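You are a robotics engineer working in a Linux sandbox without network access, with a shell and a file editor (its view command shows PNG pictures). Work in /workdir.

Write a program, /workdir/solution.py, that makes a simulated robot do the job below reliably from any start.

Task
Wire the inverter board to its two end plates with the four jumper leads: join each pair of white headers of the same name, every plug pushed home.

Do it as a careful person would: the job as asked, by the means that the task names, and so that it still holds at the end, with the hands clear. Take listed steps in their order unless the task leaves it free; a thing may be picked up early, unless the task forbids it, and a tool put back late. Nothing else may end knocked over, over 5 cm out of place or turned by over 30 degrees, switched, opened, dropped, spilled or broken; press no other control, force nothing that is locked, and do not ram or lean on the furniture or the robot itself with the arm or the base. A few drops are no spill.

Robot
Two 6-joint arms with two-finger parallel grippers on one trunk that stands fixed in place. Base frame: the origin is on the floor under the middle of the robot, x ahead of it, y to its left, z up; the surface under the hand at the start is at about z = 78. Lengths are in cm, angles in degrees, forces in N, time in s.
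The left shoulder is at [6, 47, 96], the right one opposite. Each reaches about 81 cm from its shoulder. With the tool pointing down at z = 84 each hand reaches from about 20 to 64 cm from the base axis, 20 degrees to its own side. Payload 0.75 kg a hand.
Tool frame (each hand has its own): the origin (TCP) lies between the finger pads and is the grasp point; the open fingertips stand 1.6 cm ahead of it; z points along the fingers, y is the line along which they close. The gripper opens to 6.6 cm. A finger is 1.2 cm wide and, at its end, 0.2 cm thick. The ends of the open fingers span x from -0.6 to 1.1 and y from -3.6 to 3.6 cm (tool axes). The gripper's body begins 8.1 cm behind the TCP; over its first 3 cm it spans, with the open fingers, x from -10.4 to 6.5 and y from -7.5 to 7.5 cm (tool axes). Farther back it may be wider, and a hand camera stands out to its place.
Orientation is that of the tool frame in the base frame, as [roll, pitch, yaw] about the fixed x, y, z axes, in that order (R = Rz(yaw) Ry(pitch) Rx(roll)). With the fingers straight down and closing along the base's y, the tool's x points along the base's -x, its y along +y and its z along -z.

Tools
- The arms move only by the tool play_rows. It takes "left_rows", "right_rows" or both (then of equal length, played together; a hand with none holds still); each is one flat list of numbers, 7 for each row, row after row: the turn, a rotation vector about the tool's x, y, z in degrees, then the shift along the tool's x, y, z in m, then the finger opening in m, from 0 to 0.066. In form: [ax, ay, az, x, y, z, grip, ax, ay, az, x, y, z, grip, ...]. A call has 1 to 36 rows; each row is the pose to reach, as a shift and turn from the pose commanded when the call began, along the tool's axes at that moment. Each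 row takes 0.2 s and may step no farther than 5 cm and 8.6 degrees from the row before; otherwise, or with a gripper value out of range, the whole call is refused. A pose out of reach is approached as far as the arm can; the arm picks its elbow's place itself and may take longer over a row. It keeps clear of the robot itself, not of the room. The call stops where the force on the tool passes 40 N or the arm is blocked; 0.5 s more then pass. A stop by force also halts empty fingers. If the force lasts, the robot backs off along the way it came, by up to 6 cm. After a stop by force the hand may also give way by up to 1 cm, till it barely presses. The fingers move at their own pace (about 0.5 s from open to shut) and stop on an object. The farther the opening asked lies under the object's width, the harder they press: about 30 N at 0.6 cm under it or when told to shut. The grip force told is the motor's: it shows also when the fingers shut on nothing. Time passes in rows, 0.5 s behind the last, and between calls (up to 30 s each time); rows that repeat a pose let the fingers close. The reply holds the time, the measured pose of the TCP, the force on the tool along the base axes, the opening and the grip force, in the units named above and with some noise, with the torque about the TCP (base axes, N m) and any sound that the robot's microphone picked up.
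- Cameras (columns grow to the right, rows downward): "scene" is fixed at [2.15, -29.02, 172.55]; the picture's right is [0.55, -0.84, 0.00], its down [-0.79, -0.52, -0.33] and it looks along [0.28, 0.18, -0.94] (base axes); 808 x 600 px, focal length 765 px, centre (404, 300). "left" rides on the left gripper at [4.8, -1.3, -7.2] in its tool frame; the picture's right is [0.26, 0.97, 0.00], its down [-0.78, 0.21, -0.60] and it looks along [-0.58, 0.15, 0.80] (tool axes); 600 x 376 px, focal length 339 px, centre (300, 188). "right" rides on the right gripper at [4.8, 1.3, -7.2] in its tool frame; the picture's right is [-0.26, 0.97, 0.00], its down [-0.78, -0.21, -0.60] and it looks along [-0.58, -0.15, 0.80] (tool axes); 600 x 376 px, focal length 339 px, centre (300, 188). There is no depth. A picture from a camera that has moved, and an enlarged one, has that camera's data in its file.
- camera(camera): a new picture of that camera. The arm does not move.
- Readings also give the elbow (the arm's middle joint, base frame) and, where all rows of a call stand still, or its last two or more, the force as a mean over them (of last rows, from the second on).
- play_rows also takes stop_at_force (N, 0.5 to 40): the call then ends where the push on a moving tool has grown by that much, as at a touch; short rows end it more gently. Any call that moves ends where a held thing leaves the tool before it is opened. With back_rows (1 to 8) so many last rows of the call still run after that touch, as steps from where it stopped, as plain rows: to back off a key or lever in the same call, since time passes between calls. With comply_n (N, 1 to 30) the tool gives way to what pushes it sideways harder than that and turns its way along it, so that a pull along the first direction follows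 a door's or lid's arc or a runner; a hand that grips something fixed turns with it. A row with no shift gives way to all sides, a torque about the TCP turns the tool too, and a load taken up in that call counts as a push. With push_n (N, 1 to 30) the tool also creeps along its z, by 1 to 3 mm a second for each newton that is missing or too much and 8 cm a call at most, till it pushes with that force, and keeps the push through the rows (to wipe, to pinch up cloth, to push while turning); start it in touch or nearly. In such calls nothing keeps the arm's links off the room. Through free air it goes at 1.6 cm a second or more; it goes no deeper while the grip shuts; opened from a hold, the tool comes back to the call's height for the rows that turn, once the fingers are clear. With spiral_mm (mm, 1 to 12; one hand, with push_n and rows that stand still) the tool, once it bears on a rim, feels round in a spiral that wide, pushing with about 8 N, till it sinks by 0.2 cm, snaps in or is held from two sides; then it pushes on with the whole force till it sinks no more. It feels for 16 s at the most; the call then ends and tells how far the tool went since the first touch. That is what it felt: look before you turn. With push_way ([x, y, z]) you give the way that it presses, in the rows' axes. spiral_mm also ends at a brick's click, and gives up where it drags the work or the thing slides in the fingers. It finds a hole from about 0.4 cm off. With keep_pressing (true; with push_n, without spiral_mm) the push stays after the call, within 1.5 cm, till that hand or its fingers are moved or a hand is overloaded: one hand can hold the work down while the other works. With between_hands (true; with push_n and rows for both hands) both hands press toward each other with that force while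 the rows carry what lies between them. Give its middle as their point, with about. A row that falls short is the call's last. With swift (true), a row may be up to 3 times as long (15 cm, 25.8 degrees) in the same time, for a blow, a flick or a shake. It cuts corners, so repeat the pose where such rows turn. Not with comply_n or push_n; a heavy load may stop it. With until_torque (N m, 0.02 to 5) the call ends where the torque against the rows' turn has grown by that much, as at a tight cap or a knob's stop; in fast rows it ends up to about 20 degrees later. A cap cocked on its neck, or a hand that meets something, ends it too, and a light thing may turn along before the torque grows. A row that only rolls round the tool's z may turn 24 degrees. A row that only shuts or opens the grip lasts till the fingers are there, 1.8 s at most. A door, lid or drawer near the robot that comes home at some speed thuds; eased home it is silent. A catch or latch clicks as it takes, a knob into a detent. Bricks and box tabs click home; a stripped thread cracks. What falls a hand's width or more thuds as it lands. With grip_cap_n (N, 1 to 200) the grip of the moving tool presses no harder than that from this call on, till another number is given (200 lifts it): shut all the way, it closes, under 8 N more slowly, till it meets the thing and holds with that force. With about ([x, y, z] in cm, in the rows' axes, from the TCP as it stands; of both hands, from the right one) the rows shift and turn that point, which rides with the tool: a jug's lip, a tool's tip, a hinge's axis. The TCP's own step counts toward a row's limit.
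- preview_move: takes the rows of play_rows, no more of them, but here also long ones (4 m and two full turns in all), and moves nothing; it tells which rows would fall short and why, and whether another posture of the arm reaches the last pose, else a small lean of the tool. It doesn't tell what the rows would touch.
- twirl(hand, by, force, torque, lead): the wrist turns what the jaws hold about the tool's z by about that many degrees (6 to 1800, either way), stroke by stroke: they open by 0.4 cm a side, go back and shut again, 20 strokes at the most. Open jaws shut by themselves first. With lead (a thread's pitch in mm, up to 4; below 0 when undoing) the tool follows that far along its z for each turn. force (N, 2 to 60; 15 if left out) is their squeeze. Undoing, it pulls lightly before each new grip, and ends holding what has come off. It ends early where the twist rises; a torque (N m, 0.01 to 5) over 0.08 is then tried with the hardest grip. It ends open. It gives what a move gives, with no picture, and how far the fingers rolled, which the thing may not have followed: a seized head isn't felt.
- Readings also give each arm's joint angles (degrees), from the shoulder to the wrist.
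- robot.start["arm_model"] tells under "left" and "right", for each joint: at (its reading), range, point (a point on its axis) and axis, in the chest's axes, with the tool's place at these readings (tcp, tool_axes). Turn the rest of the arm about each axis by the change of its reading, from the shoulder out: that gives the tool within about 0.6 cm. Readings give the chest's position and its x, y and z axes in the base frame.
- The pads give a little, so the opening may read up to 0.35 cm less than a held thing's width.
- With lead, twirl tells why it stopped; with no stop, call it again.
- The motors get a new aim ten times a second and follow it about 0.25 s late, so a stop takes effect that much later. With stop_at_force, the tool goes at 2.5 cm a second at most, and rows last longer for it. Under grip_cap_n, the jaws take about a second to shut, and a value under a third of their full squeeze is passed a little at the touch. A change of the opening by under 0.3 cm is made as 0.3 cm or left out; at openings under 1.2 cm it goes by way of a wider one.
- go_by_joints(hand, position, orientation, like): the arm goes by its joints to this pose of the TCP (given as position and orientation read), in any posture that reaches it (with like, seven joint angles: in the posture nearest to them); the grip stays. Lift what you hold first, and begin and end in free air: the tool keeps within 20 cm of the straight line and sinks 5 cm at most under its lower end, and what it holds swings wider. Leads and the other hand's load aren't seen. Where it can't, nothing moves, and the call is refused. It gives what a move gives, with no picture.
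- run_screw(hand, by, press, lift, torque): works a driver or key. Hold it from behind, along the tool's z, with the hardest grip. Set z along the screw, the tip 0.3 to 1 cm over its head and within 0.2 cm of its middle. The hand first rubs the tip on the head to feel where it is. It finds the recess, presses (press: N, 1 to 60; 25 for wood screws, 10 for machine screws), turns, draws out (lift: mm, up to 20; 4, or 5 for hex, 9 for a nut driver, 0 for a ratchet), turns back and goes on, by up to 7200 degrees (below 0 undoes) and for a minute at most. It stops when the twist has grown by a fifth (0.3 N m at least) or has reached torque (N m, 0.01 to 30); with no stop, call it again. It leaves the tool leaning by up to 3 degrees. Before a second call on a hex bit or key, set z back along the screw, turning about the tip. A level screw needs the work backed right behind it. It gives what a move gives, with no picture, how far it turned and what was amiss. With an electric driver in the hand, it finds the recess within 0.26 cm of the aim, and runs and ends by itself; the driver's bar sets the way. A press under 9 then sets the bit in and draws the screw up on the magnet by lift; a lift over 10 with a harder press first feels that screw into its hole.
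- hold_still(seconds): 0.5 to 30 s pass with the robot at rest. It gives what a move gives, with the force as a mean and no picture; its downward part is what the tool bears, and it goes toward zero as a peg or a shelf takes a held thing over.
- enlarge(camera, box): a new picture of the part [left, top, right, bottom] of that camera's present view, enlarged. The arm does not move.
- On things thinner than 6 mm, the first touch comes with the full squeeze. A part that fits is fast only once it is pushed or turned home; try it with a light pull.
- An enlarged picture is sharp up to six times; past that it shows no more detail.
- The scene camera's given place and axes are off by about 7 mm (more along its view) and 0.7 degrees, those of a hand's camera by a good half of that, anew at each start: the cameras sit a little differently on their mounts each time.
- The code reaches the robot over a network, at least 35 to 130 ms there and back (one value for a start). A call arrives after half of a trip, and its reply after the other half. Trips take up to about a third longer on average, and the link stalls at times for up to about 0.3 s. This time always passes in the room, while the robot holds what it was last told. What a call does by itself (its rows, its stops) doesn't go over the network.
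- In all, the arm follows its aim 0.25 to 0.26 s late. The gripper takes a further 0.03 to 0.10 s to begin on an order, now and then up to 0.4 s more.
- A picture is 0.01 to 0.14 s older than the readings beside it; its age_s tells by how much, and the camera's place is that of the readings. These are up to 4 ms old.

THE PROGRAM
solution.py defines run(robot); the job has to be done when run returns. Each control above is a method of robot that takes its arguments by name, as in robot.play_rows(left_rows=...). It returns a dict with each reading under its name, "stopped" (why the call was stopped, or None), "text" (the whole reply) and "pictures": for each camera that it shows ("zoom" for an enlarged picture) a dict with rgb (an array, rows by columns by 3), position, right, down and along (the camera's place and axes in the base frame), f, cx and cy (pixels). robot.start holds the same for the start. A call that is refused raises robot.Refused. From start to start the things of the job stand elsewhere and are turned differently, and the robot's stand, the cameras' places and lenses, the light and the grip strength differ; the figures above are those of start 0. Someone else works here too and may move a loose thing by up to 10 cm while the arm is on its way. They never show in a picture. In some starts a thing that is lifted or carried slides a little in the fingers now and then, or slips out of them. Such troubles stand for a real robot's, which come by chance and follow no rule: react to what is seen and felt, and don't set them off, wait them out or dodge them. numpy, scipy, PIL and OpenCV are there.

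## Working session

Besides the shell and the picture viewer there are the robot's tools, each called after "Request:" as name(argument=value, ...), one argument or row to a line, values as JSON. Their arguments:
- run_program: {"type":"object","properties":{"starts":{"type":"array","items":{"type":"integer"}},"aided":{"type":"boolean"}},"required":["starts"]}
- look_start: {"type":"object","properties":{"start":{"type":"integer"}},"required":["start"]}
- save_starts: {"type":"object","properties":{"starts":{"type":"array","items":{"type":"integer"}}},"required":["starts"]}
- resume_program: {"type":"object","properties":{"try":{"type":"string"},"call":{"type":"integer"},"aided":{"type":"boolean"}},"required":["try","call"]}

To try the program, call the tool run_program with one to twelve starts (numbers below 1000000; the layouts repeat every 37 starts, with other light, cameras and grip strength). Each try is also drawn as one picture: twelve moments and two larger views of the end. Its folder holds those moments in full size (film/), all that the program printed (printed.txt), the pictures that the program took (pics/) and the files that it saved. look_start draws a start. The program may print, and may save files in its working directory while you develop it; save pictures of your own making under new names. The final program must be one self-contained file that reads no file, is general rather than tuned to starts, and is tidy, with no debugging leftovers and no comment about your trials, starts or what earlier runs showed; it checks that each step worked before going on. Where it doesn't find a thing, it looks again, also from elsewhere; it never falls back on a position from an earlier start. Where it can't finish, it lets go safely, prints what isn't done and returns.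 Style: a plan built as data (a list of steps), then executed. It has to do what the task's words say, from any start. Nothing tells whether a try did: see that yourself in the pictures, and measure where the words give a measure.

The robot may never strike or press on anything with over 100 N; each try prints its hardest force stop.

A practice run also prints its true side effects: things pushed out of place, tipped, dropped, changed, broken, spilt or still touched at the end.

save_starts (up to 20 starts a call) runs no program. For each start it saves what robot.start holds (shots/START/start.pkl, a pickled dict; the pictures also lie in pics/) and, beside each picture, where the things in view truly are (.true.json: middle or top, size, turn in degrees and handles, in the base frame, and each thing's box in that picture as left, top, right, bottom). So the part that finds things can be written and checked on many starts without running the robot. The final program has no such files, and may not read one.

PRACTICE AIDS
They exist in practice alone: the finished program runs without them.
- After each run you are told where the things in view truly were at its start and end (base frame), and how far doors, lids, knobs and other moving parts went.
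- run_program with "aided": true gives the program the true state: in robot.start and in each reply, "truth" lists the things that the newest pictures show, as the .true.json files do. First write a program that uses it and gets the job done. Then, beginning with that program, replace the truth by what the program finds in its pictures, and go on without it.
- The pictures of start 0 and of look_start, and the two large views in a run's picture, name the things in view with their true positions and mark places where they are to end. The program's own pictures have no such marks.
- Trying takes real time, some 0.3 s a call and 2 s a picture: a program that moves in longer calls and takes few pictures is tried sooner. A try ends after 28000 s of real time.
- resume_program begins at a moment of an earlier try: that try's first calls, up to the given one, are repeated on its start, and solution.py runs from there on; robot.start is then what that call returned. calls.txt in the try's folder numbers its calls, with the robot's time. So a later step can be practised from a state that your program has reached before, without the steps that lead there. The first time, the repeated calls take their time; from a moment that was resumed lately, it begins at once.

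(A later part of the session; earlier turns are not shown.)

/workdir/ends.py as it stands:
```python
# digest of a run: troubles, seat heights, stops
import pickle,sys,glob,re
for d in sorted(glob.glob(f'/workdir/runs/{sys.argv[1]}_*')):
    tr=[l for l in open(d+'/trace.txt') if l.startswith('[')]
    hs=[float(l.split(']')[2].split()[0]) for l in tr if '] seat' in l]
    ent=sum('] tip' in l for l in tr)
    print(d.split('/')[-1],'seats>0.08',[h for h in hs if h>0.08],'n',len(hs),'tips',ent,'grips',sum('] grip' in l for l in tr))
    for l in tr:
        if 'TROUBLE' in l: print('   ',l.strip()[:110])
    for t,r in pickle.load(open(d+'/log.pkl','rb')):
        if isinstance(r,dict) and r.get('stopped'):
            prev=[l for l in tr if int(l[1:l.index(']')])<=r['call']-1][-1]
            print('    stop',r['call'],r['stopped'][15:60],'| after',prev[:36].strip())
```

View /workdir/tmp/m.png

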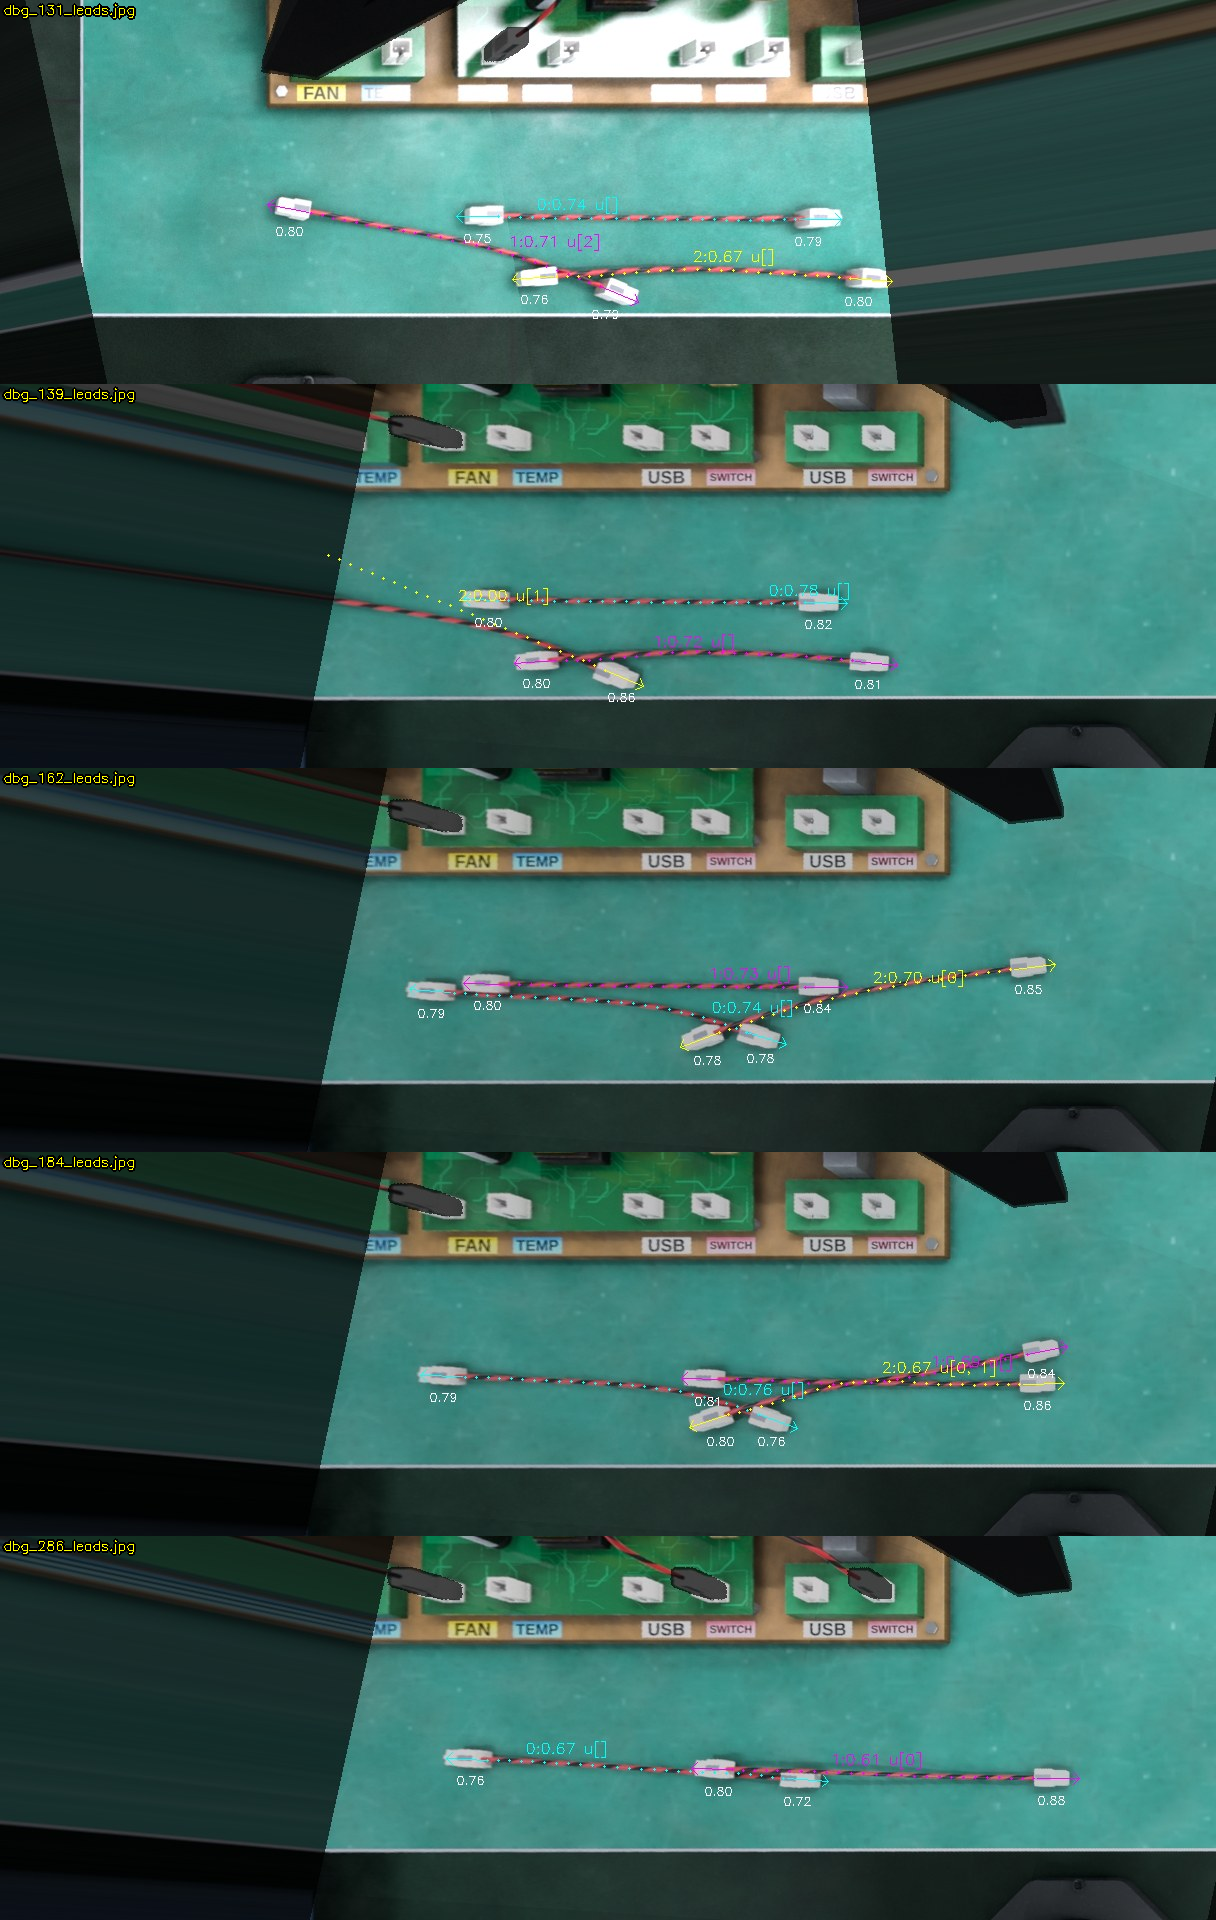

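View /workdir/tmp/m2.png

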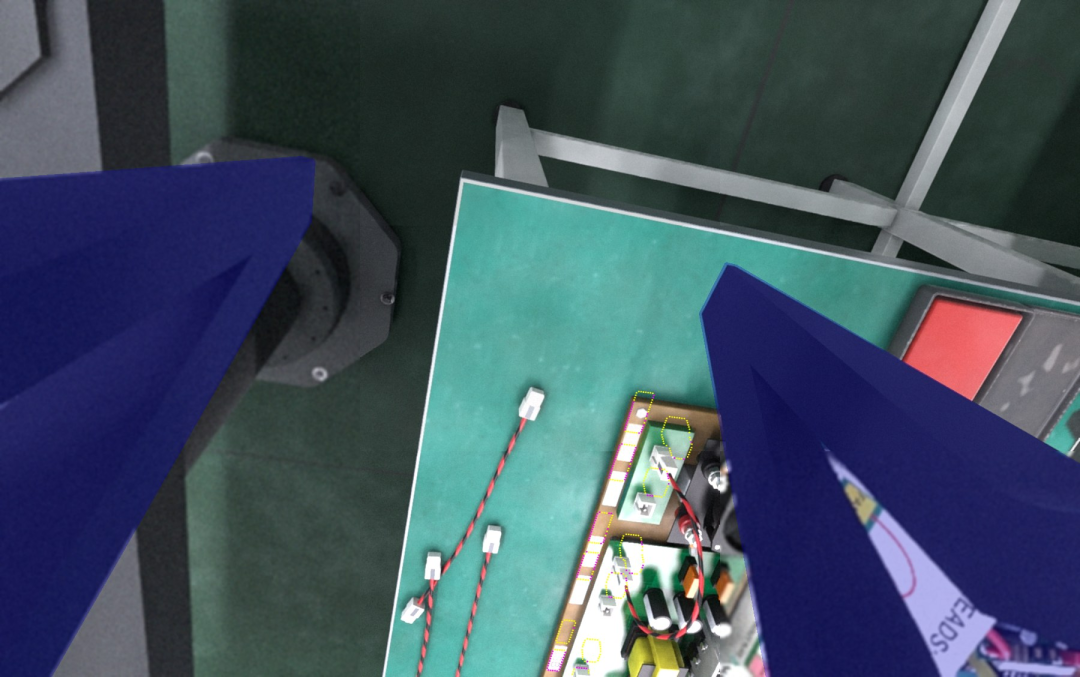

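Request:
run_program(
  starts=[67,88,89,92,93,95,96,99,100,101,102,114],
)

```text
start 67: the program ran to its end; ended at 494 s after 409 calls; force stops 0; side effects: none; picture: runs/062_start67/film.png
truly, at the start (base frame, cm): jumper lead middle [30.7, 9.6, 78.2]; white jumper plug middle [31.0, 20.1, 78.4], turned -180.0 degrees; white jumper plug middle [30.2, -0.8, 78.4], turned -5.0 degrees; jumper lead middle [40.5, -28.0, 78.3]; white jumper plug middle [36.0, -18.5, 78.4], turned -154.0 degrees; white jumper plug middle [45.1, -37.4, 78.4], turned 26.0 degrees; jumper lead middle [31.1, 4.4, 78.3]; white jumper plug middle [30.9, 14.9, 78.7], turned -178.0 degrees; white jumper plug middle [31.2, -6.1, 78.4], turned 0.0 degrees; jumper lead middle [38.0, -25.3, 78.2]; white jumper plug middle [38.4, -14.8, 78.4], turned 178.0 degrees; white jumper plug middle [37.6, -35.8, 78.4], turned -2.0 degrees; wiring chart middle [58.1, 1.5, 84.2], turned -90.0 degrees; ink pad middle [64.0, 18.8, 78.8], turned -90.0 degrees; fan plate of the leaning inverter of the left stac middle [66.4, 6.1, 79.8], turned -90.0 degrees; fan rotor of the leaning inverter of the left stac middle [67.7, 6.1, 80.4], turned to 0.0 degrees (shut 0.0, open 360.0)
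truly, at the end (base frame, cm): jumper lead middle [44.6, 1.0, 85.5]; white jumper plug middle [43.8, 6.0, 80.7], turned -89.0 degrees; white jumper plug middle [43.8, -4.0, 80.7], turned -89.0 degrees; jumper lead middle [44.8, -21.0, 85.5]; white jumper plug middle [43.8, -16.0, 80.7], turned -89.0 degrees; white jumper plug middle [43.8, -26.0, 80.7], turned -90.0 degrees; jumper lead middle [44.8, 5.0, 85.5]; white jumper plug middle [43.8, 10.0, 80.7], turned -89.0 degrees; white jumper plug middle [43.8, 0.0, 80.7], turned -90.0 degrees; jumper lead middle [44.6, -17.0, 85.6]; white jumper plug middle [43.8, -12.0, 80.7], turned -90.0 degrees; white jumper plug middle [43.8, -22.0, 80.7], turned -90.0 degrees; ink pad middle [64.0, 18.8, 78.8], turned -90.0 degrees; red rocker switch of the inverter in work middle [66.8, -33.3, 79.8], turned to -11.0 degrees (shut -11.0, open 11.0); wiring chart middle [58.1, 1.5, 84.2], turned -90.0 degrees; outlet plate of the inverter in work middle [68.8, -36.5, 79.1], turned 90.0 degrees
truly, parts that move: fan rotor of the leaning inverter of the left stac turns from 0 (shut) to 360 (open) degrees: 0 at the start, 0 to 0 on the way, 0 at the end; red rocker switch of the inverter in work turns from -11 (shut) to 11 (open) degrees: -11 at the start, -11 to -11 on the way, -11 at the end; fan rotor of the flat inverter of the left stack turns from 0 (shut) to 360 (open) degrees: 0 at the start, 0 to 0 on the way, 0 at the end

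start 88: the program ran to its end; ended at 471 s after 425 calls; force stops 0; side effects: none; picture: runs/062_start88/film.png
truly, at the start (base frame, cm): jumper lead middle [38.1, 15.4, 78.2]; white jumper plug middle [39.4, 25.8, 78.4], turned 172.0 degrees; white jumper plug middle [36.7, 5.0, 78.4], turned -8.0 degrees; jumper lead middle [41.4, -14.5, 78.2]; white jumper plug middle [41.3, -4.0, 78.4], turned -179.0 degrees; white jumper plug middle [41.6, -25.0, 78.4], turned 1.0 degrees; jumper lead middle [41.4, 19.3, 78.2]; white jumper plug middle [41.5, 29.8, 78.4], turned 180.0 degrees; white jumper plug middle [41.3, 8.9, 78.4], turned 0.0 degrees; jumper lead middle [43.0, -8.7, 78.2]; white jumper plug middle [41.7, 1.7, 78.4], turned -173.0 degrees; white jumper plug middle [44.2, -19.1, 78.4], turned 7.0 degrees; wiring chart middle [63.1, 11.5, 84.2], turned -90.0 degrees
truly, at the end (base frame, cm): jumper lead middle [49.3, 10.9, 85.6]; white jumper plug middle [48.8, 16.0, 80.7], turned -90.0 degrees; white jumper plug middle [48.8, 6.0, 80.7], turned -90.0 degrees; jumper lead middle [49.7, -10.9, 85.5]; white jumper plug middle [48.8, -6.0, 80.7], turned -90.0 degrees; white jumper plug middle [48.8, -16.0, 80.7], turned -90.0 degrees; jumper lead middle [49.5, 14.9, 85.6]; white jumper plug middle [48.8, 20.0, 80.7], turned -90.0 degrees; white jumper plug middle [48.8, 10.0, 80.7], turned -90.0 degrees; jumper lead middle [49.6, -7.0, 85.6]; white jumper plug middle [48.8, -2.0, 80.7], turned -89.0 degrees; white jumper plug middle [48.8, -12.0, 80.7], turned -90.0 degrees; ink pad middle [69.0, 28.8, 78.8], turned -90.0 degrees; wiring chart middle [63.1, 11.5, 84.2], turned -90.0 degrees; terminal knob middle [67.7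, 18.5, 79.1], turned -90.0 degrees; red rocker switch of the inverter in work middle [71.8, -23.3, 79.8], turned to -11.0 degrees (shut -11.0, open 11.0)
truly, parts that move: red rocker switch of the inverter in work turns from -11 (shut) to 11 (open) degrees: -11 at the start, -11 to -11 on the way, -11 at the end

start 89: the program ran to its end; ended at 494 s after 409 calls; force stops 0; side effects: none; picture: runs/062_start89/film.png
truly, at the start (base frame, cm): jumper lead middle [27.4, 14.5, 78.2]; white jumper plug middle [29.0, 24.8, 78.4], turned 172.0 degrees; white jumper plug middle [25.9, 4.1, 78.4], turned -8.0 degrees; jumper lead middle [33.6, -14.9, 78.2]; white jumper plug middle [29.2, -5.4, 78.4], turned -154.0 degrees; white jumper plug middle [37.5, -24.6, 78.4], turned 20.0 degrees; jumper lead middle [31.0, 18.9, 78.2]; white jumper plug middle [31.5, 29.4, 78.4], turned 177.0 degrees; white jumper plug middle [30.5, 8.4, 78.4], turned -3.0 degrees; jumper lead middle [29.5, -6.5, 78.8]; white jumper plug middle [28.8, 3.9, 78.4], turned -172.0 degrees; white jumper plug middle [29.1, -17.0, 78.4], turned -5.0 degrees; wiring chart middle [53.1, 11.5, 84.2], turned -90.0 degrees; route card middle [53.8, -8.0, 78.1], turned -87.0 degrees; fan plate of the leaning inverter of the left stac middle [61.4, 16.1, 79.8], turned -90.0 degrees; ink pad middle [59.0, 28.8, 78.8], turned -90.0 degrees
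truly, at the end (base frame, cm): jumper lead middle [39.3, 10.9, 85.6]; white jumper plug middle [38.8, 16.0, 80.7], turned -90.0 degrees; white jumper plug middle [38.8, 6.0, 80.7], turned -90.0 degrees; jumper lead middle [39.6, -10.9, 85.5]; white jumper plug middle [38.8, -6.0, 80.7], turned -90.0 degrees; white jumper plug middle [38.8, -16.0, 80.7], turned -90.0 degrees; jumper lead middle [39.5, 14.9, 85.5]; white jumper plug middle [38.8, 20.0, 80.7], turned -90.0 degrees; white jumper plug middle [38.8, 10.0, 80.7], turned -90.0 degrees; jumper lead middle [39.5, -7.0, 85.6]; white jumper plug middle [38.8, -2.0, 80.7], turned -90.0 degrees; white jumper plug middle [38.8, -12.0, 80.7], turned -90.0 degrees; ink pad middle [59.0, 28.8, 78.8], turned -90.0 degrees; wiring chart middle [53.1, 11.5, 84.2], turned -90.0 degrees; red rocker switch of the inverter in work middle [61.8, -23.3, 79.8], turned to -11.0 degrees (shut -11.0, open 11.0); outlet plate of the inverter in work middle [63.8, -26.5, 79.1], turned 90.0 degrees
truly, parts that move: red rocker switch of the inverter in work turns from -11 (shut) to 11 (open) degrees: -11 at the start, -11 to -11 on the way, -11 at the end; fan rotor of the leaning inverter of the left stac turns from 0 (shut) to 360 (open) degrees: 0 at the start, 0 to 0 on the way, 0 at the end

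start 92: the program ran to its end; ended at 636 s after 543 calls; force stops 0; side effects: none; picture: runs/062_start92/film.png
truly, at the start (base frame, cm): jumper lead middle [36.8, 22.4, 78.2]; white jumper plug middle [38.1, 32.8, 78.4], turned 173.0 degrees; white jumper plug middle [35.4, 12.0, 78.4], turned -7.0 degrees; jumper lead middle [39.7, -8.4, 78.2]; white jumper plug middle [39.0, 2.1, 78.4], turned -176.0 degrees; white jumper plug middle [40.4, -18.8, 78.4], turned 4.0 degrees; jumper lead middle [40.7, 21.9, 78.2]; white jumper plug middle [42.1, 32.3, 78.4], turned 173.0 degrees; white jumper plug middle [39.4, 11.5, 78.4], turned -7.0 degrees; jumper lead middle [44.3, -8.3, 78.2]; white jumper plug middle [43.1, 2.1, 78.4], turned -174.0 degrees; white jumper plug middle [45.4, -18.7, 78.4], turned 6.0 degrees; wiring chart middle [63.1, 16.5, 84.2], turned -90.0 degrees; terminal knob middle [67.7, 23.5, 79.1], turned -90.0 degrees; ink pad middle [69.0, 33.8, 78.8], turned -90.0 degrees; fan plate of the leaning inverter of the left stac middle [71.4, 21.1, 79.8], turned -90.0 degrees
truly, at the end (base frame, cm): jumper lead middle [49.5, 19.9, 85.6]; white jumper plug middle [48.8, 25.0, 80.7], turned -89.0 degrees; white jumper plug middle [48.8, 15.0, 80.7], turned -90.0 degrees; jumper lead middle [49.6, -5.9, 85.6]; white jumper plug middle [48.8, -1.0, 80.7], turned -90.0 degrees; white jumper plug middle [48.8, -11.0, 80.7], turned -90.0 degrees; jumper lead middle [49.3, 15.9, 85.6]; white jumper plug middle [48.8, 21.0, 80.7], turned -89.0 degrees; white jumper plug middle [48.8, 11.0, 80.7], turned -89.0 degrees; jumper lead middle [49.5, -1.9, 85.6]; white jumper plug middle [48.8, 3.0, 80.8], turned -90.0 degrees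; white jumper plug middle [48.8, -7.0, 80.7], turned -90.0 degrees; ink pad middle [69.0, 33.8, 78.8], turned -90.0 degrees; red rocker switch of the inverter in work middle [71.8, -18.3, 79.8], turned to -11.0 degrees (shut -11.0, open 11.0); wiring chart middle [63.1, 16.5, 84.2], turned -90.0 degrees; terminal knob middle [67.7, 23.5, 79.1], turned -90.0 degrees
truly, parts that move: red rocker switch of the inverter in work turns from -11 (shut) to 11 (open) degrees: -11 at the start, -11 to -11 on the way, -11 at the end; fan rotor of the flat inverter of the left stack turns from 0 (shut) to 360 (open) degrees: 0 at the start, 0 to 0 on the way, 0 at the end

start 93: the program ran to its end; ended at 517 s after 448 calls; force stops 0; side effects: none; picture: runs/062_start93/film.png
truly, at the start (base frame, cm): jumper lead middle [44.2, 24.5, 78.3]; white jumper plug middle [49.6, 33.5, 78.4], turned 147.0 degrees; white jumper plug middle [39.0, 15.4, 78.6], turned -30.0 degrees; jumper lead middle [36.3, -6.9, 78.2]; white jumper plug middle [37.3, 3.5, 78.4], turned 175.0 degrees; white jumper plug middle [35.4, -17.3, 78.4], turned -5.0 degrees; jumper lead middle [38.8, 17.8, 78.2]; white jumper plug middle [40.1, 28.2, 78.4], turned 173.0 degrees; white jumper plug middle [37.6, 7.4, 78.4], turned -7.0 degrees; jumper lead middle [45.0, -9.1, 78.2]; white jumper plug middle [43.7, 1.3, 78.4], turned -172.0 degrees; white jumper plug middle [46.4, -19.4, 78.4], turned 8.0 degrees; wiring chart middle [63.1, 16.5, 84.2], turned -90.0 degrees; route card middle [63.8, -3.0, 78.1], turned -87.0 degrees; terminal knob middle [67.8, 23.4, 79.1], turned -90.0 degrees; ink pad middle [69.0, 33.8, 78.8], turned -90.0 degrees
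truly, at the end (base frame, cm): jumper lead middle [49.5, 20.0, 85.6]; white jumper plug middle [48.8, 25.0, 80.8], turned -90.0 degrees; white jumper plug middle [48.8, 15.0, 80.7], turned -89.0 degrees; jumper lead middle [49.5, -5.9, 85.5]; white jumper plug middle [48.8, -1.0, 80.7], turned -90.0 degrees; white jumper plug middle [48.8, -11.0, 80.7], turned -90.0 degrees; jumper lead middle [49.4, 16.0, 85.6]; white jumper plug middle [48.8, 21.0, 80.7], turned -89.0 degrees; white jumper plug middle [48.8, 11.0, 80.7], turned -91.0 degrees; jumper lead middle [49.4, -2.0, 85.6]; white jumper plug middle [48.8, 3.0, 80.7], turned -90.0 degrees; white jumper plug middle [48.8, -7.0, 80.7], turned -90.0 degrees; ink pad middle [69.0, 33.8, 78.8], turned -90.0 degrees; red rocker switch of the inverter in work middle [71.8, -18.3, 79.8], turned to -11.0 degrees (shut -11.0, open 11.0); wiring chart middle [63.1, 16.5, 84.2], turned -90.0 degrees; outlet plate of the inverter in work middle [73.8, -21.5, 79.1], turned 90.0 degrees
truly, parts that move: red rocker switch of the inverter in work turns from -11 (shut) to 11 (open) degrees: -11 at the start, -11 to -11 on the way, -11 at the end

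start 95: the program ran to its end; ended at 533 s after 464 calls; force stops 0; side effects: none; picture: runs/062_start95/film.png
truly, at the start (base frame, cm): jumper lead middle [31.8, 14.0, 78.2]; white jumper plug middle [31.0, 24.4, 78.4], turned -176.0 degrees; white jumper plug middle [32.6, 3.5, 78.4], turned 4.0 degrees; jumper lead middle [36.0, -19.7, 78.3]; white jumper plug middle [35.0, -9.3, 78.8], turned -173.0 degrees; white jumper plug middle [36.9, -30.2, 78.4], turned 5.0 degrees; jumper lead middle [35.9, 12.2, 78.2]; white jumper plug middle [34.2, 22.5, 78.4], turned -171.0 degrees; white jumper plug middle [37.5, 1.8, 78.4], turned 9.0 degrees; jumper lead middle [35.4, -15.3, 78.2]; white jumper plug middle [34.9, -4.8, 78.4], turned -177.0 degrees; white jumper plug middle [35.8, -25.8, 78.4], turned 3.0 degrees; route card middle [58.8, -13.0, 78.1], turned -87.0 degrees; wiring chart middle [58.1, 6.5, 84.2], turned -90.0 degrees; terminal knob middle [63.5, -2.6, 79.1], turned -90.0 degrees; fan plate of the flat inverter of the left stack middle [67.2, -0.2, 79.8], turned -90.0 degrees
truly, at the end (base frame, cm): jumper lead middle [44.4, 5.9, 85.6]; white jumper plug middle [43.8, 11.0, 80.7], turned -90.0 degrees; white jumper plug middle [43.8, 1.0, 80.7], turned -90.0 degrees; jumper lead middle [44.5, -16.0, 85.5]; white jumper plug middle [43.8, -11.0, 80.7], turned -90.0 degrees; white jumper plug middle [43.8, -21.0, 80.7], turned -91.0 degrees; jumper lead middle [44.7, 9.9, 85.5]; white jumper plug middle [43.8, 15.0, 80.7], turned -90.0 degrees; white jumper plug middle [43.8, 5.0, 80.7], turned -90.0 degrees; jumper lead middle [44.4, -12.0, 85.6]; white jumper plug middle [43.8, -7.0, 80.7], turned -90.0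 degrees; white jumper plug middle [43.8, -17.0, 80.7], turned -90.0 degrees; ink pad middle [64.0, 23.8, 78.8], turned -90.0 degrees; wiring chart middle [58.1, 6.5, 84.2], turned -90.0 degrees; terminal knob middle [62.8, 13.4, 79.1], turned -90.0 degrees; red rocker switch of the inverter in work middle [66.8, -28.3, 79.8], turned to -11.0 degrees (shut -11.0, open 11.0)
truly, parts that move: red rocker switch of the inverter in work turns from -11 (shut) to 11 (open) degrees: -11 at the start, -11 to -11 on the way, -11 at the end; fan rotor of the flat inverter of the left stack turns from 0 (shut) to 360 (open) degrees: 0 at the start, 0 to 0 on the way, 0 at the end

start 96: the program ran to its end; ended at 481 s after 417 calls; force stops 0; side effects: none; picture: runs/062_start96/film.png
truly, at the start (base frame, cm): jumper lead middle [34.4, 8.7, 78.3]; white jumper plug middle [34.1, 19.1, 78.7], turned -179.0 degrees; white jumper plug middle [34.7, -1.8, 78.4], turned 1.0 degrees; jumper lead middle [31.3, -19.1, 78.2]; white jumper plug middle [32.0, -8.6, 78.4], turned 176.0 degrees; white jumper plug middle [30.5, -29.5, 78.4], turned -4.0 degrees; jumper lead middle [34.9, 14.7, 78.2]; white jumper plug middle [33.5, 25.1, 78.4], turned -173.0 degrees; white jumper plug middle [36.2, 4.3, 78.4], turned 7.0 degrees; jumper lead middle [37.6, -19.6, 78.2]; white jumper plug middle [36.0, -9.2, 78.4], turned -171.0 degrees; white jumper plug middle [39.3, -29.9, 78.4], turned 9.0 degrees; wiring chart middle [58.1, 6.5, 84.2], turned -90.0 degrees; route card middle [58.8, -13.0, 78.1], turned -87.0 degrees; red rocker switch of the inverter in work middle [66.8, -28.3, 79.8], turned to -11.0 degrees (shut -11.0, open 11.0); fan plate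 of the leaning inverter of the left stac middle [66.4, 11.0, 79.8], turned -90.0 degrees
truly, at the end (base frame, cm): jumper lead middle [44.7, 9.9, 85.5]; white jumper plug middle [43.8, 15.0, 80.7], turned -90.0 degrees; white jumper plug middle [43.8, 5.0, 80.7], turned -90.0 degrees; jumper lead middle [44.4, -12.0, 85.6]; white jumper plug middle [43.8, -7.0, 80.7], turned -91.0 degrees; white jumper plug middle [43.8, -17.0, 80.7], turned -90.0 degrees; jumper lead middle [44.5, 5.9, 85.5]; white jumper plug middle [43.8, 11.0, 80.7], turned -90.0 degrees; white jumper plug middle [43.8, 1.0, 80.7], turned -90.0 degrees; jumper lead middle [44.7, -15.9, 85.5]; white jumper plug middle [43.8, -11.0, 80.7], turned -90.0 degrees; white jumper plug middle [43.8, -21.0, 80.7], turned -90.0 degrees; ink pad middle [64.0, 23.8, 78.8], turned -90.0 degrees; wiring chart middle [58.1, 6.5, 84.2], turned -90.0 degrees; red rocker switch of the inverter in work middle [66.8, -28.3, 79.8], turned to -11.0 degrees (shut -11.0, open 11.0); outlet plate of the inverter in work middle [68.8, -31.5, 79.1], turned 90.0 degrees
truly, parts that move: red rocker switch of the inverter in work turns from -11 (shut) to 11 (open) degrees: -11 at the start, -11 to -11 on the way, -11 at the end; fan rotor of the leaning inverter of the left stac turns from 0 (shut) to 360 (open) degrees: 0 at the start, 0 to 0 on the way, 0 at the end

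start 99: the program ran to its end; ended at 528 s after 451 calls; force stops 0; side effects: none; picture: runs/062_start99/film.png
truly, at the start (base frame, cm): jumper lead middle [33.7, 12.6, 78.2]; white jumper plug middle [35.7, 22.9, 78.4], turned 169.0 degrees; white jumper plug middle [31.8, 2.3, 78.4], turned -11.0 degrees; jumper lead middle [33.4, -1.2, 78.2]; white jumper plug middle [34.5, 9.2, 78.4], turned 174.0 degrees; white jumper plug middle [32.4, -11.7, 78.4], turned -6.0 degrees; jumper lead middle [39.0, 15.1, 78.2]; white jumper plug middle [39.1, 25.6, 78.4], turned 180.0 degrees; white jumper plug middle [39.0, 4.7, 78.4], turned 0.0 degrees; jumper lead middle [37.7, -14.0, 78.2]; white jumper plug middle [36.2, -3.6, 78.4], turned -172.0 degrees; white jumper plug middle [39.2, -24.4, 78.4], turned 8.0 degrees; wiring chart middle [58.1, 11.5, 84.2], turned -90.0 degrees; route card middle [58.8, -8.0, 78.1], turned -87.0 degrees; terminal knob middle [63.5, 2.4, 79.1], turned -90.0 degrees; ink pad middle [64.0, 28.8, 78.8], turned -90.0 degrees
truly, at the end (base frame, cm): jumper lead middle [44.5, 15.0, 85.5]; white jumper plug middle [43.8, 20.0, 80.7], turned -90.0 degrees; white jumper plug middle [43.8, 10.0, 80.7], turned -89.0 degrees; jumper lead middle [44.3, -6.9, 85.6]; white jumper plug middle [43.8, -2.0, 80.7], turned -90.0 degrees; white jumper plug middle [43.8, -12.0, 80.7], turned -90.0 degrees; jumper lead middle [44.3, 10.9, 85.6]; white jumper plug middle [43.8, 16.0, 80.7], turned -90.0 degrees; white jumper plug middle [43.8, 6.0, 80.7], turned -90.0 degrees; jumper lead middle [44.5, -10.9, 85.5]; white jumper plug middle [43.8, -6.0, 80.7], turned -90.0 degrees; white jumper plug middle [43.8, -16.0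, 80.7], turned -90.0 degrees; ink pad middle [64.0, 28.8, 78.8], turned -90.0 degrees; wiring chart middle [58.1, 11.5, 84.2], turned -90.0 degrees
truly, parts that move: red rocker switch of the inverter in work turns from -11 (shut) to 11 (open) degrees: -11 at the start, -11 to -11 on the way, -11 at the end

start 100: the program ran to its end; ended at 489 s after 443 calls; force stops 0; side effects: none; picture: runs/062_start100/film.png
truly, at the start (base frame, cm): jumper lead middle [27.5, 6.7, 78.2]; white jumper plug middle [27.8, 17.2, 78.4], turned 179.0 degrees; white jumper plug middle [27.3, -3.7, 78.4], turned -1.0 degrees; jumper lead middle [27.2, -22.2, 78.2]; white jumper plug middle [25.9, -11.8, 78.4], turned -173.0 degrees; white jumper plug middle [28.6, -32.6, 78.4], turned 7.0 degrees; jumper lead middle [33.5, 6.6, 78.2]; white jumper plug middle [33.3, 17.0, 78.4], turned -174.0 degrees; white jumper plug middle [32.7, -3.9, 78.4], turned -8.0 degrees; jumper lead middle [34.0, -23.1, 78.2]; white jumper plug middle [30.7, -13.2, 78.4], turned -162.0 degrees; white jumper plug middle [37.3, -33.1, 78.4], turned 18.0 degrees; wiring chart middle [53.1, 1.5, 84.2], turned -90.0 degrees; route card middle [53.8, -18.0, 78.1], turned -87.0 degrees; ink pad middle [59.0, 18.8, 78.8], turned -90.0 degrees; fan plate of the leaning inverter of the left stac middle [61.4, 6.1, 79.8], turned -90.0 degrees
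truly, at the end (base frame, cm): jumper lead middle [39.5, 4.9, 85.5]; white jumper plug middle [38.8, 10.0, 80.7], turned -90.0 degrees; white jumper plug middle [38.8, 0.0, 80.7], turned -90.0 degrees; jumper lead middle [39.5, -20.9, 85.5]; white jumper plug middle [38.8, -16.0, 80.7], turned -90.0 degrees; white jumper plug middle [38.8, -26.0, 80.7], turned -90.0 degrees; jumper lead middle [39.3, 1.0, 85.6]; white jumper plug middle [38.8, 6.0, 80.7], turned -90.0 degrees; white jumper plug middle [38.8, -4.0, 80.7], turned -90.0 degrees; jumper lead middle [39.4, -17.0, 85.6]; white jumper plug middle [38.8, -12.0, 80.7], turned -90.0 degrees; white jumper plug middle [38.8, -22.0, 80.7], turned -89.0 degrees; ink pad middle [59.0, 18.8, 78.8], turned -90.0 degrees; red rocker switch of the inverter in work middle [61.8, -33.3, 79.8], turned to -11.0 degrees (shut -11.0, open 11.0); wiring chart middle [53.1, 1.5, 84.2], turned -90.0 degrees; outlet plate of the inverter in work middle [63.8, -36.5, 79.1], turned 90.0 degrees
truly, parts that move: red rocker switch of the inverter in work turns from -11 (shut) to 11 (open) degrees: -11 at the start, -11 to -11 on the way, -11 at the end; fan rotor of the leaning inverter of the left stac turns from 0 (shut) to 360 (open) degrees: 0 at the start, 0 to 0 on the way, 0 at the end; fan rotor of the flat inverter of the left stack turns from 0 (shut) to 360 (open) degrees: 0 at the start, 0 to 0 on the way, 0 at the end

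start 101: the program ran to its end; ended at 519 s after 443 calls; force stops 0; side effects: none; picture: runs/062_start101/film.png
truly, at the start (base frame, cm): jumper lead middle [25.8, 8.9, 78.2]; white jumper plug middle [26.1, 19.4, 78.4], turned 178.0 degrees; white jumper plug middle [25.5, -1.6, 78.4], turned -2.0 degrees; jumper lead middle [35.3, -19.0, 78.3]; white jumper plug middle [30.0, -10.0, 78.7], turned -149.0 degrees; white jumper plug middle [40.5, -28.1, 78.4], turned 30.0 degrees; jumper lead middle [31.6, 13.2, 78.2]; white jumper plug middle [33.8, 23.5, 78.4], turned 168.0 degrees; white jumper plug middle [29.4, 3.0, 78.4], turned -12.0 degrees; jumper lead middle [29.0, -6.5, 78.3]; white jumper plug middle [25.7, 3.4, 78.7], turned -161.0 degrees; white jumper plug middle [32.3, -16.5, 78.4], turned 18.0 degrees; wiring chart middle [53.1, 11.5, 84.2], turned -90.0 degrees; route card middle [53.8, -8.0, 78.1], turned -87.0 degrees; fan plate of the leaning inverter of the left stac middle [61.4, 16.1, 79.8], turned -90.0 degrees; terminal knob middle [58.5, 2.4, 79.1], turned -90.0 degrees
truly, at the end (base frame, cm): jumper lead middle [39.2, 10.9, 85.6]; white jumper plug middle [38.8, 16.0, 80.7], turned -90.0 degrees; white jumper plug middle [38.8, 6.0, 80.7], turned -89.0 degrees; jumper lead middle [39.5, -11.0, 85.6]; white jumper plug middle [38.8, -6.0, 80.7], turned -90.0 degrees; white jumper plug middle [38.8, -16.0, 80.8], turned -90.0 degrees; jumper lead middle [39.3, 14.9, 85.6]; white jumper plug middle [38.8, 20.0, 80.7], turned -90.0 degrees; white jumper plug middle [38.8, 10.0, 80.7], turned -90.0 degrees; jumper lead middle [39.3, -7.0, 85.6]; white jumper plug middle [38.8, -2.0, 80.7], turned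 -90.0 degrees; white jumper plug middle [38.8, -12.0, 80.7], turned -90.0 degrees; ink pad middle [59.0, 28.8, 78.8], turned -90.0 degrees; red rocker switch of the inverter in work middle [61.8, -23.3, 79.8], turned to -11.0 degrees (shut -11.0, open 11.0); wiring chart middle [53.1, 11.5, 84.2], turned -90.0 degrees; outlet plate of the inverter in work middle [63.8, -26.5, 79.1], turned 90.0 degrees
truly, parts that move: red rocker switch of the inverter in work turns from -11 (shut) to 11 (open) degrees: -11 at the start, -11 to -11 on the way, -11 at the end; fan rotor of the leaning inverter of the left stac turns from 0 (shut) to 360 (open) degrees: 0 at the start, 0 to 0 on the way, 0 at the end
first_end ('left', 1): a lead of the other side lies on top

start 102: the program ran to its end; ended at 590 s after 524 calls; force stops 1, the hardest at 40 N; side effects: none; picture: runs/062_start102/film.png
truly, at the start (base frame, cm): jumper lead middle [32.8, 7.1, 78.2]; white jumper plug middle [33.0, 17.6, 78.4], turned 179.0 degrees; white jumper plug middle [32.5, -3.3, 78.4], turned -1.0 degrees; jumper lead middle [33.1, -20.3, 78.2]; white jumper plug middle [31.9, -9.9, 78.4], turned -174.0 degrees; white jumper plug middle [34.3, -30.7, 78.4], turned 6.0 degrees; jumper lead middle [36.5, 5.8, 78.2]; white jumper plug middle [35.7, 16.2, 78.4], turned -176.0 degrees; white jumper plug middle [37.3, -4.7, 78.4], turned 4.0 degrees; jumper lead middle [38.6, -24.2, 78.2]; white jumper plug middle [35.8, -14.1, 78.4], turned -164.0 degrees; white jumper plug middle [41.5, -34.3, 78.4], turned 16.0 degrees; wiring chart middle [58.1, 1.5, 84.2], turned -90.0 degrees; terminal knob middle [62.7, 3.6, 79.1], turned -90.0 degrees; terminal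 knob middle [62.7, 8.4, 79.1], turned -90.0 degrees
truly, at the end (base frame, cm): jumper lead middle [44.5, 5.0, 85.5]; white jumper plug middle [43.8, 10.0, 80.7], turned -90.0 degrees; white jumper plug middle [43.8, 0.0, 80.7], turned -90.0 degrees; jumper lead middle [44.5, -20.9, 85.5]; white jumper plug middle [43.8, -16.0, 80.7], turned -90.0 degrees; white jumper plug middle [43.8, -26.0, 80.7], turned -90.0 degrees; jumper lead middle [44.3, 1.0, 85.6]; white jumper plug middle [43.8, 6.0, 80.7], turned -90.0 degrees; white jumper plug middle [43.8, -4.0, 80.7], turned -90.0 degrees; jumper lead middle [44.4, -17.0, 85.6]; white jumper plug middle [43.8, -12.0, 80.7], turned -90.0 degrees; white jumper plug middle [43.8, -22.0, 80.7], turned -90.0 degrees; ink pad middle [64.0, 18.8, 78.8], turned -90.0 degrees; red rocker switch of the inverter in work middle [66.8, -33.3, 79.8], turned to -11.0 degrees (shut -11.0, open 11.0); outlet plate of the inverter in work middle [68.8, -36.5, 79.1], turned 90.0 degrees; wiring chart middle [58.1, 1.5, 84.2], turned -90.0 degrees
truly, parts that move: red rocker switch of the inverter in work turns from -11 (shut) to 11 (open) degrees: -11 at the start, -11 to -11 on the way, -11 at the end

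start 114: the program ran to its end; ended at 463 s after 420 calls; force stops 0; side effects: none; picture: runs/062_start114/film.png
truly, at the start (base frame, cm): jumper lead middle [29.0, 11.1, 78.2]; white jumper plug middle [29.0, 21.6, 78.4], turned -180.0 degrees; white jumper plug middle [29.1, 0.6, 78.4], turned 0.0 degrees; jumper lead middle [29.8, -22.6, 78.2]; white jumper plug middle [26.9, -12.5, 78.4], turned -164.0 degrees; white jumper plug middle [32.7, -32.6, 78.4], turned 16.0 degrees; jumper lead middle [35.0, 14.5, 78.2]; white jumper plug middle [36.3, 24.9, 78.4], turned 173.0 degrees; white jumper plug middle [33.7, 4.1, 78.4], turned -7.0 degrees; jumper lead middle [30.4, -18.0, 78.4]; white jumper plug middle [31.4, -7.6, 78.4], turned 175.0 degrees; white jumper plug middle [29.3, -28.4, 78.4], turned -6.0 degrees; route card middle [53.8, -13.0, 78.1], turned -87.0 degrees; wiring chart middle [53.1, 6.5, 84.2], turned -90.0 degrees; terminal knob middle [58.5, -2.6, 79.1], turned -90.0 degrees; fan plate of the flat inverter of the left stack middle [62.2, -0.2, 79.8], turned -90.0 degrees
truly, at the end (base frame, cm): jumper lead middle [39.5, 9.9, 85.5]; white jumper plug middle [38.8, 15.0, 80.7], turned -90.0 degrees; white jumper plug middle [38.8, 5.0, 80.7], turned -90.0 degrees; jumper lead middle [39.5, -12.0, 85.6]; white jumper plug middle [38.8, -7.0, 80.7], turned -90.0 degrees; white jumper plug middle [38.8, -17.0, 80.7], turned -90.0 degrees; jumper lead middle [39.3, 5.9, 85.6]; white jumper plug middle [38.8, 11.0, 80.7], turned -90.0 degrees; white jumper plug middle [38.8, 1.0, 80.7], turned -90.0 degrees; jumper lead middle [39.6, -16.0, 85.5]; white jumper plug middle [38.8, -11.0, 80.7], turned -90.0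 degrees; white jumper plug middle [38.8, -21.0, 80.7], turned -90.0 degrees; ink pad middle [59.0, 23.8, 78.8], turned -90.0 degrees; red rocker switch of the inverter in work middle [61.8, -28.3, 79.8], turned to -11.0 degrees (shut -11.0, open 11.0); wiring chart middle [53.1, 6.5, 84.2], turned -90.0 degrees; outlet plate of the inverter in work middle [63.8, -31.5, 79.1], turned 90.0 degrees
truly, parts that move: red rocker switch of the inverter in work turns from -11 (shut) to 11 (open) degrees: -11 at the start, -11 to -11 on the way, -11 at the end; fan rotor of the leaning inverter of the left stac turns from 0 (shut) to 360 (open) degrees: 0 at the start, 0 to 0 on the way, 0 at the end; fan rotor of the flat inverter of the left stack turns from 0 (shut) to 360 (open) degrees: 0 at the start, 0 to 0 on the way, 0 at the end
```

```bash
cd /workdir; python3 ends.py 062; grep "\] fingers" runs/062_start*/trace.txt | awk '{print $1,$3}' | sed 's/runs.062_//; s/.trace.txt//' | tr '\n' ';'; echo; grep -h "\] votes" runs/062*/trace.txt | cut -c1-50 | tr '\n' ';'
```

```text
062_start100 seats>0.08 [] n 16 tips 50 grips 10
062_start101 seats>0.08 [0.09, 0.09] n 20 tips 59 grips 8
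    [131] TROUBLE a lead of the other side lies on top
062_start102 seats>0.08 [0.17, 0.12] n 18 tips 71 grips 12
    stop 250 3 (left hand): the force on the tool passed i | after [249] pushed 24 False 0.07 0.01 Fals
062_start114 seats>0.08 [] n 16 tips 52 grips 9
062_start67 seats>0.08 [] n 16 tips 55 grips 8
062_start88 seats>0.08 [] n 16 tips 62 grips 8
062_start89 seats>0.08 [] n 16 tips 56 grips 8
062_start92 seats>0.08 [0.34] n 17 tips 78 grips 11
062_start93 seats>0.08 [] n 16 tips 58 grips 9
062_start95 seats>0.08 [] n 16 tips 65 grips 9
062_start96 seats>0.08 [] n 16 tips 53 grips 8
062_start99 seats>0.08 [] n 16 tips 57 grips 9
start100:[9] 0.89;start100:[11] 0.96;start100:[24] 0.95;start101:[9] 0.97;start101:[22] 0.96;start102:[9] 0.96;start102:[22] 0.91;start114:[9] 0.91;start114:[22] 0.96;start67:[9] 0.94;start67:[22] 0.95;start88:[9] 0.94;start88:[22] 0.95;start89:[9] 0.87;start89:[11] 0.97;start89:[24] 0.96;start92:[9] 0.95;start92:[22] 0.96;start93:[9] 0.97;start93:[22] 0.96;start95:[9] 0.93;start95:[22] 0.96;start96:[9] 0.97;start96:[22] 0.96;start99:[9] 0.96;start99:[22] 0.96;
[15] votes [ 1.6  -1.59];[28] votes [ 1.76 -0.37];[13] votes [ 1.8  -1.87];[26] votes [ 1.59 -0.53];[13] votes [ 1.71 -1.65];[26] votes [ 1.56 -0.29];[13] votes [ 1.82 -2.21];[26] votes [ 1.79 -0.64];[13] votes [ 1.53 -1.32];[26] votes [ 1.48 -0.4 ];[13] votes [ 1.79 -1.67];[26] votes [ 1.77 -0.34];[15] votes [ 1.79 -1.72];[28] votes [1.04 0.04];[13] votes [ 1.58 -1.62];[26] votes [ 0.82 -0.2 ];[13] votes [ 1.74 -1.85];[26] votes [ 1.72 -0.58];[13] votes [ 1.54 -1.36];[26] votes [ 1.78 -0.08];[13] votes [ 1.62 -2.03];[26] votes [ 1.68 -0.5 ];[13] votes [ 1.73 -2.11];[26] votes [ 1.66 -0.57];
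```

```bash
cd /workdir && python3 clean.py && cp solution.py tmp/solution_063.py && rm -rf tmp/src_063 && cp -r src tmp/src_063 && cat src/50_jig.py && grep -nE "print\(|open\(|pickle|DBG|dev\b|truth|start [0-9]|trial" solution.py; sed -n '/one hand.s work/,/^def grasp/p' solution.py; python3 -m pyflakes solution.py 2>&1 | head
```

```text
unused [('survey', 1894)]
unknown set()
1955 lines; long: []


# ---------------------------------------------------------------- finding the jig

def jig_guesses(view, slots, count=20):
    """Level poses of the jig that put these headers and labels on light patches, behind the mat's edge."""
    xs, ys = np.arange(28, 66, 0.25), np.arange(-50, 50, 0.25)

    def laid_flat(image, height):
        pixels = view.pixels(np.stack(np.broadcast_arrays(xs[:, None], ys, height), -1))
        return np.where(view.shows(pixels), np.log(lookup(cv2.blur(image, (3, 3)), pixels) + 30), np.nan)

    def stands_out(image, size, sides):
        middle = cv2.blur(np.nan_to_num(image), size)
        steps = np.sort([middle - np.roll(image, (-dx, -dy), (0, 1)) for dx, dy in sides], 0)
        return cv2.dilate(np.clip(np.nan_to_num(steps[len(steps) // 4]), 0, 0.4), np.ones((3, 3)))

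    warmth = laid_flat(view.rgb[..., 0], BENCH + 0.6) - laid_flat(view.rgb[..., 1], BENCH + 0.6)
    signs = [(stands_out(laid_flat(view.channels[WHITE], BENCH + 2), (3, 3), [(5, 0), (-4, 0), (0, 7), (0, -7)]), 0, 0),
             (stands_out(laid_flat(view.channels[BRIGHT], BENCH + 0.6), (9, 3), [(3, 0), (-4, 0)]), -2, 0),
             (stands_out(warmth, (3, 3), [(-8, 0), (-12, 0)]), -2, 2),
             (stands_out(warmth, (3, 3), [(-8, 0), (-12, 0)]), -2, -2)]
    found = []
    for yaw, stretch in itertools.product(np.arange(-10, 11, 2.0), (0.86, 0.93, 1.0, 1.07, 1.14)):
        total = 0
        for y, (image, dx, dy) in itertools.product((SLOTS[slots] - SLOTS[slots].mean()) * stretch, signs):
            move = np.round(place(turn(Z, yaw), [dx, y + dy, 0])[:2] / 0.25).astype(int)
            total = total + np.roll(image, -move, (0, 1))
        for i, j in np.argwhere((total == cv2.dilate(total, np.ones((9, 9)))) & (total > 0.6 * total.max())):
            found.append((total[i, j], shift([xs[i], ys[j], BENCH + RIM]) @ turn(Z, yaw)))
    guesses = []
    for _, T in sorted(found, key=lambda entry: -entry[0]):
        if len(guesses) < count and all(gap(T, other)[0] > 1.5 for other in guesses):
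            guesses.append(T)
    return [T @ shift(-SLOTS[slots].mean() * Y) for T in guesses]


def fit_jig(view, guess, slots, reach, plugged=()):
    """The jig's pose near a guess: first from these slots alone, then from all that the view shows."""
    middle = SLOTS[slots].mean()
    whole = jig_shape(middle, plugged)
    near = [part for part in whole if part.name[1] in slots]
    T = guess @ shift(middle * Y)
    ray = T[:3, 3] - view.eye
    poses = [shift(ray * depth) @ nudge(T, np.r_[0, 0, 0, unit(ray) * np.radians(roll)])
             for depth in np.linspace(-0.16, 0.16, 9) for roll in (-4, -2, 0, 2, 4)]
    fits = [fit([view], near, start, (2, 4), (0.25, 0.2, 0.12, 0.08)) for start in seek(view, near, poses, reach, 4)]
    best = max(fits, key=lambda f: f.score)
    if best.score > 0.3:
        best = fit([view], whole, best.pose, (2, 4), (0.3, 0.2, 0.12, 0.08, 0.05), prior=T)
    best.pose = best.pose @ shift(-middle * Y)
    best.slots = [slot for slot in range(len(SLOTS))
                  if max(best.support(('header', slot)), best.support(('label', slot))) > 0.55]
    return best


def levelled(T):
    """The jig's pose with its known height and without tilt."""
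    return frame(axes_from(T[:3, 0], Z), [T[0, 3], T[1, 3], BENCH + RIM])


def label_likeness(view, jig, first, second):
    """How alike two labels are in print and colour; zero where either is hidden."""
    across, along = np.meshgrid(np.linspace(-2.4, -1.55, 14), np.linspace(-1.35, 1.35, 44))
    prints, hues = [], []
    for slot in first, second:
        pixels = view.pixels(place(jig, np.dstack([across, along + SLOTS[slot], np.full_like(along, -1.8)])))
        if view.shows(pixels).mean() < 0.9:
            return 0.0
        patch = cv2.GaussianBlur(lookup(view.rgb, pixels), (0, 0), 1.0)
        ink = patch.max(2) - patch.max(2).mean()
        prints.append(ink / np.sqrt(np.mean(ink ** 2) + 60))
        paper = np.percentile(patch, 80, axis=(0, 1))
        hues.append(paper / paper.max())
    return np.mean(prints[0] * prints[1]) - np.abs(hues[0] - hues[1]).sum()
1172:                print(f'{self.hand.side} hand, drawing back: {trouble}')
1602:                print(f'header {slot + 1}: {trouble}; trying again')
1933:                print(f'{action} {what}: {trouble}')
1955:        print('not done:', text)
# ---------------------------------------------------------------- one hand's work

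LOOKOUTS = (41, 30), (48, 26), (33, 26), (41, 42), (44, 16)     # for the search for the jig, to a hand's own side
FINGER_SPOTS = (-9, 24), (-8, 33), (-10, 15), (-7, 40)        # over the mat, in the jig's frame
FACINGS = (0, 43), (-20, 35), (20, 50), (0, 25)     # veer and slant of the near looks at the headers
# The looks for a lead's free plug: at which of its usual rests, and with what veer, slant and distance.
SEARCHES = (0, 20, 50, 19), (0, 0, 40, 24), (0, 45, 45, 24), (1, 10, 35, 20), (0, -15, 58, 24), (0, 60, 30, 28)
ENTRIES = 6                                         # tries at a header while the plug is held
PUSHES = 4, 9, 14, 19, 24, 28                       # forces that a plug is pushed home with, in turn
SWAYS = (0, -4), (3, 0), (0, 4), (-6, 0)            # sideways forces that free a plug that sticks
ROLL, ROLL_HEIGHT = 70, 4.8                         # how far, and how high up, a plug is rolled to tip its lead over
HOME = 0.1                                          # the most that a plug may stand over its seat

# A way to begin with a loose plug: the opening that fits round it, and either its slot or a place to move its lead
# to first. Where it is not key side up, plug has its axes turned by roll, so that x is that of the face on top.
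Pick = collections.namedtuple('Pick', 'cost lead plug opening slot place roll')


def grasp(lean, depth=0.0):
python3.13: No module named pyflakes
```

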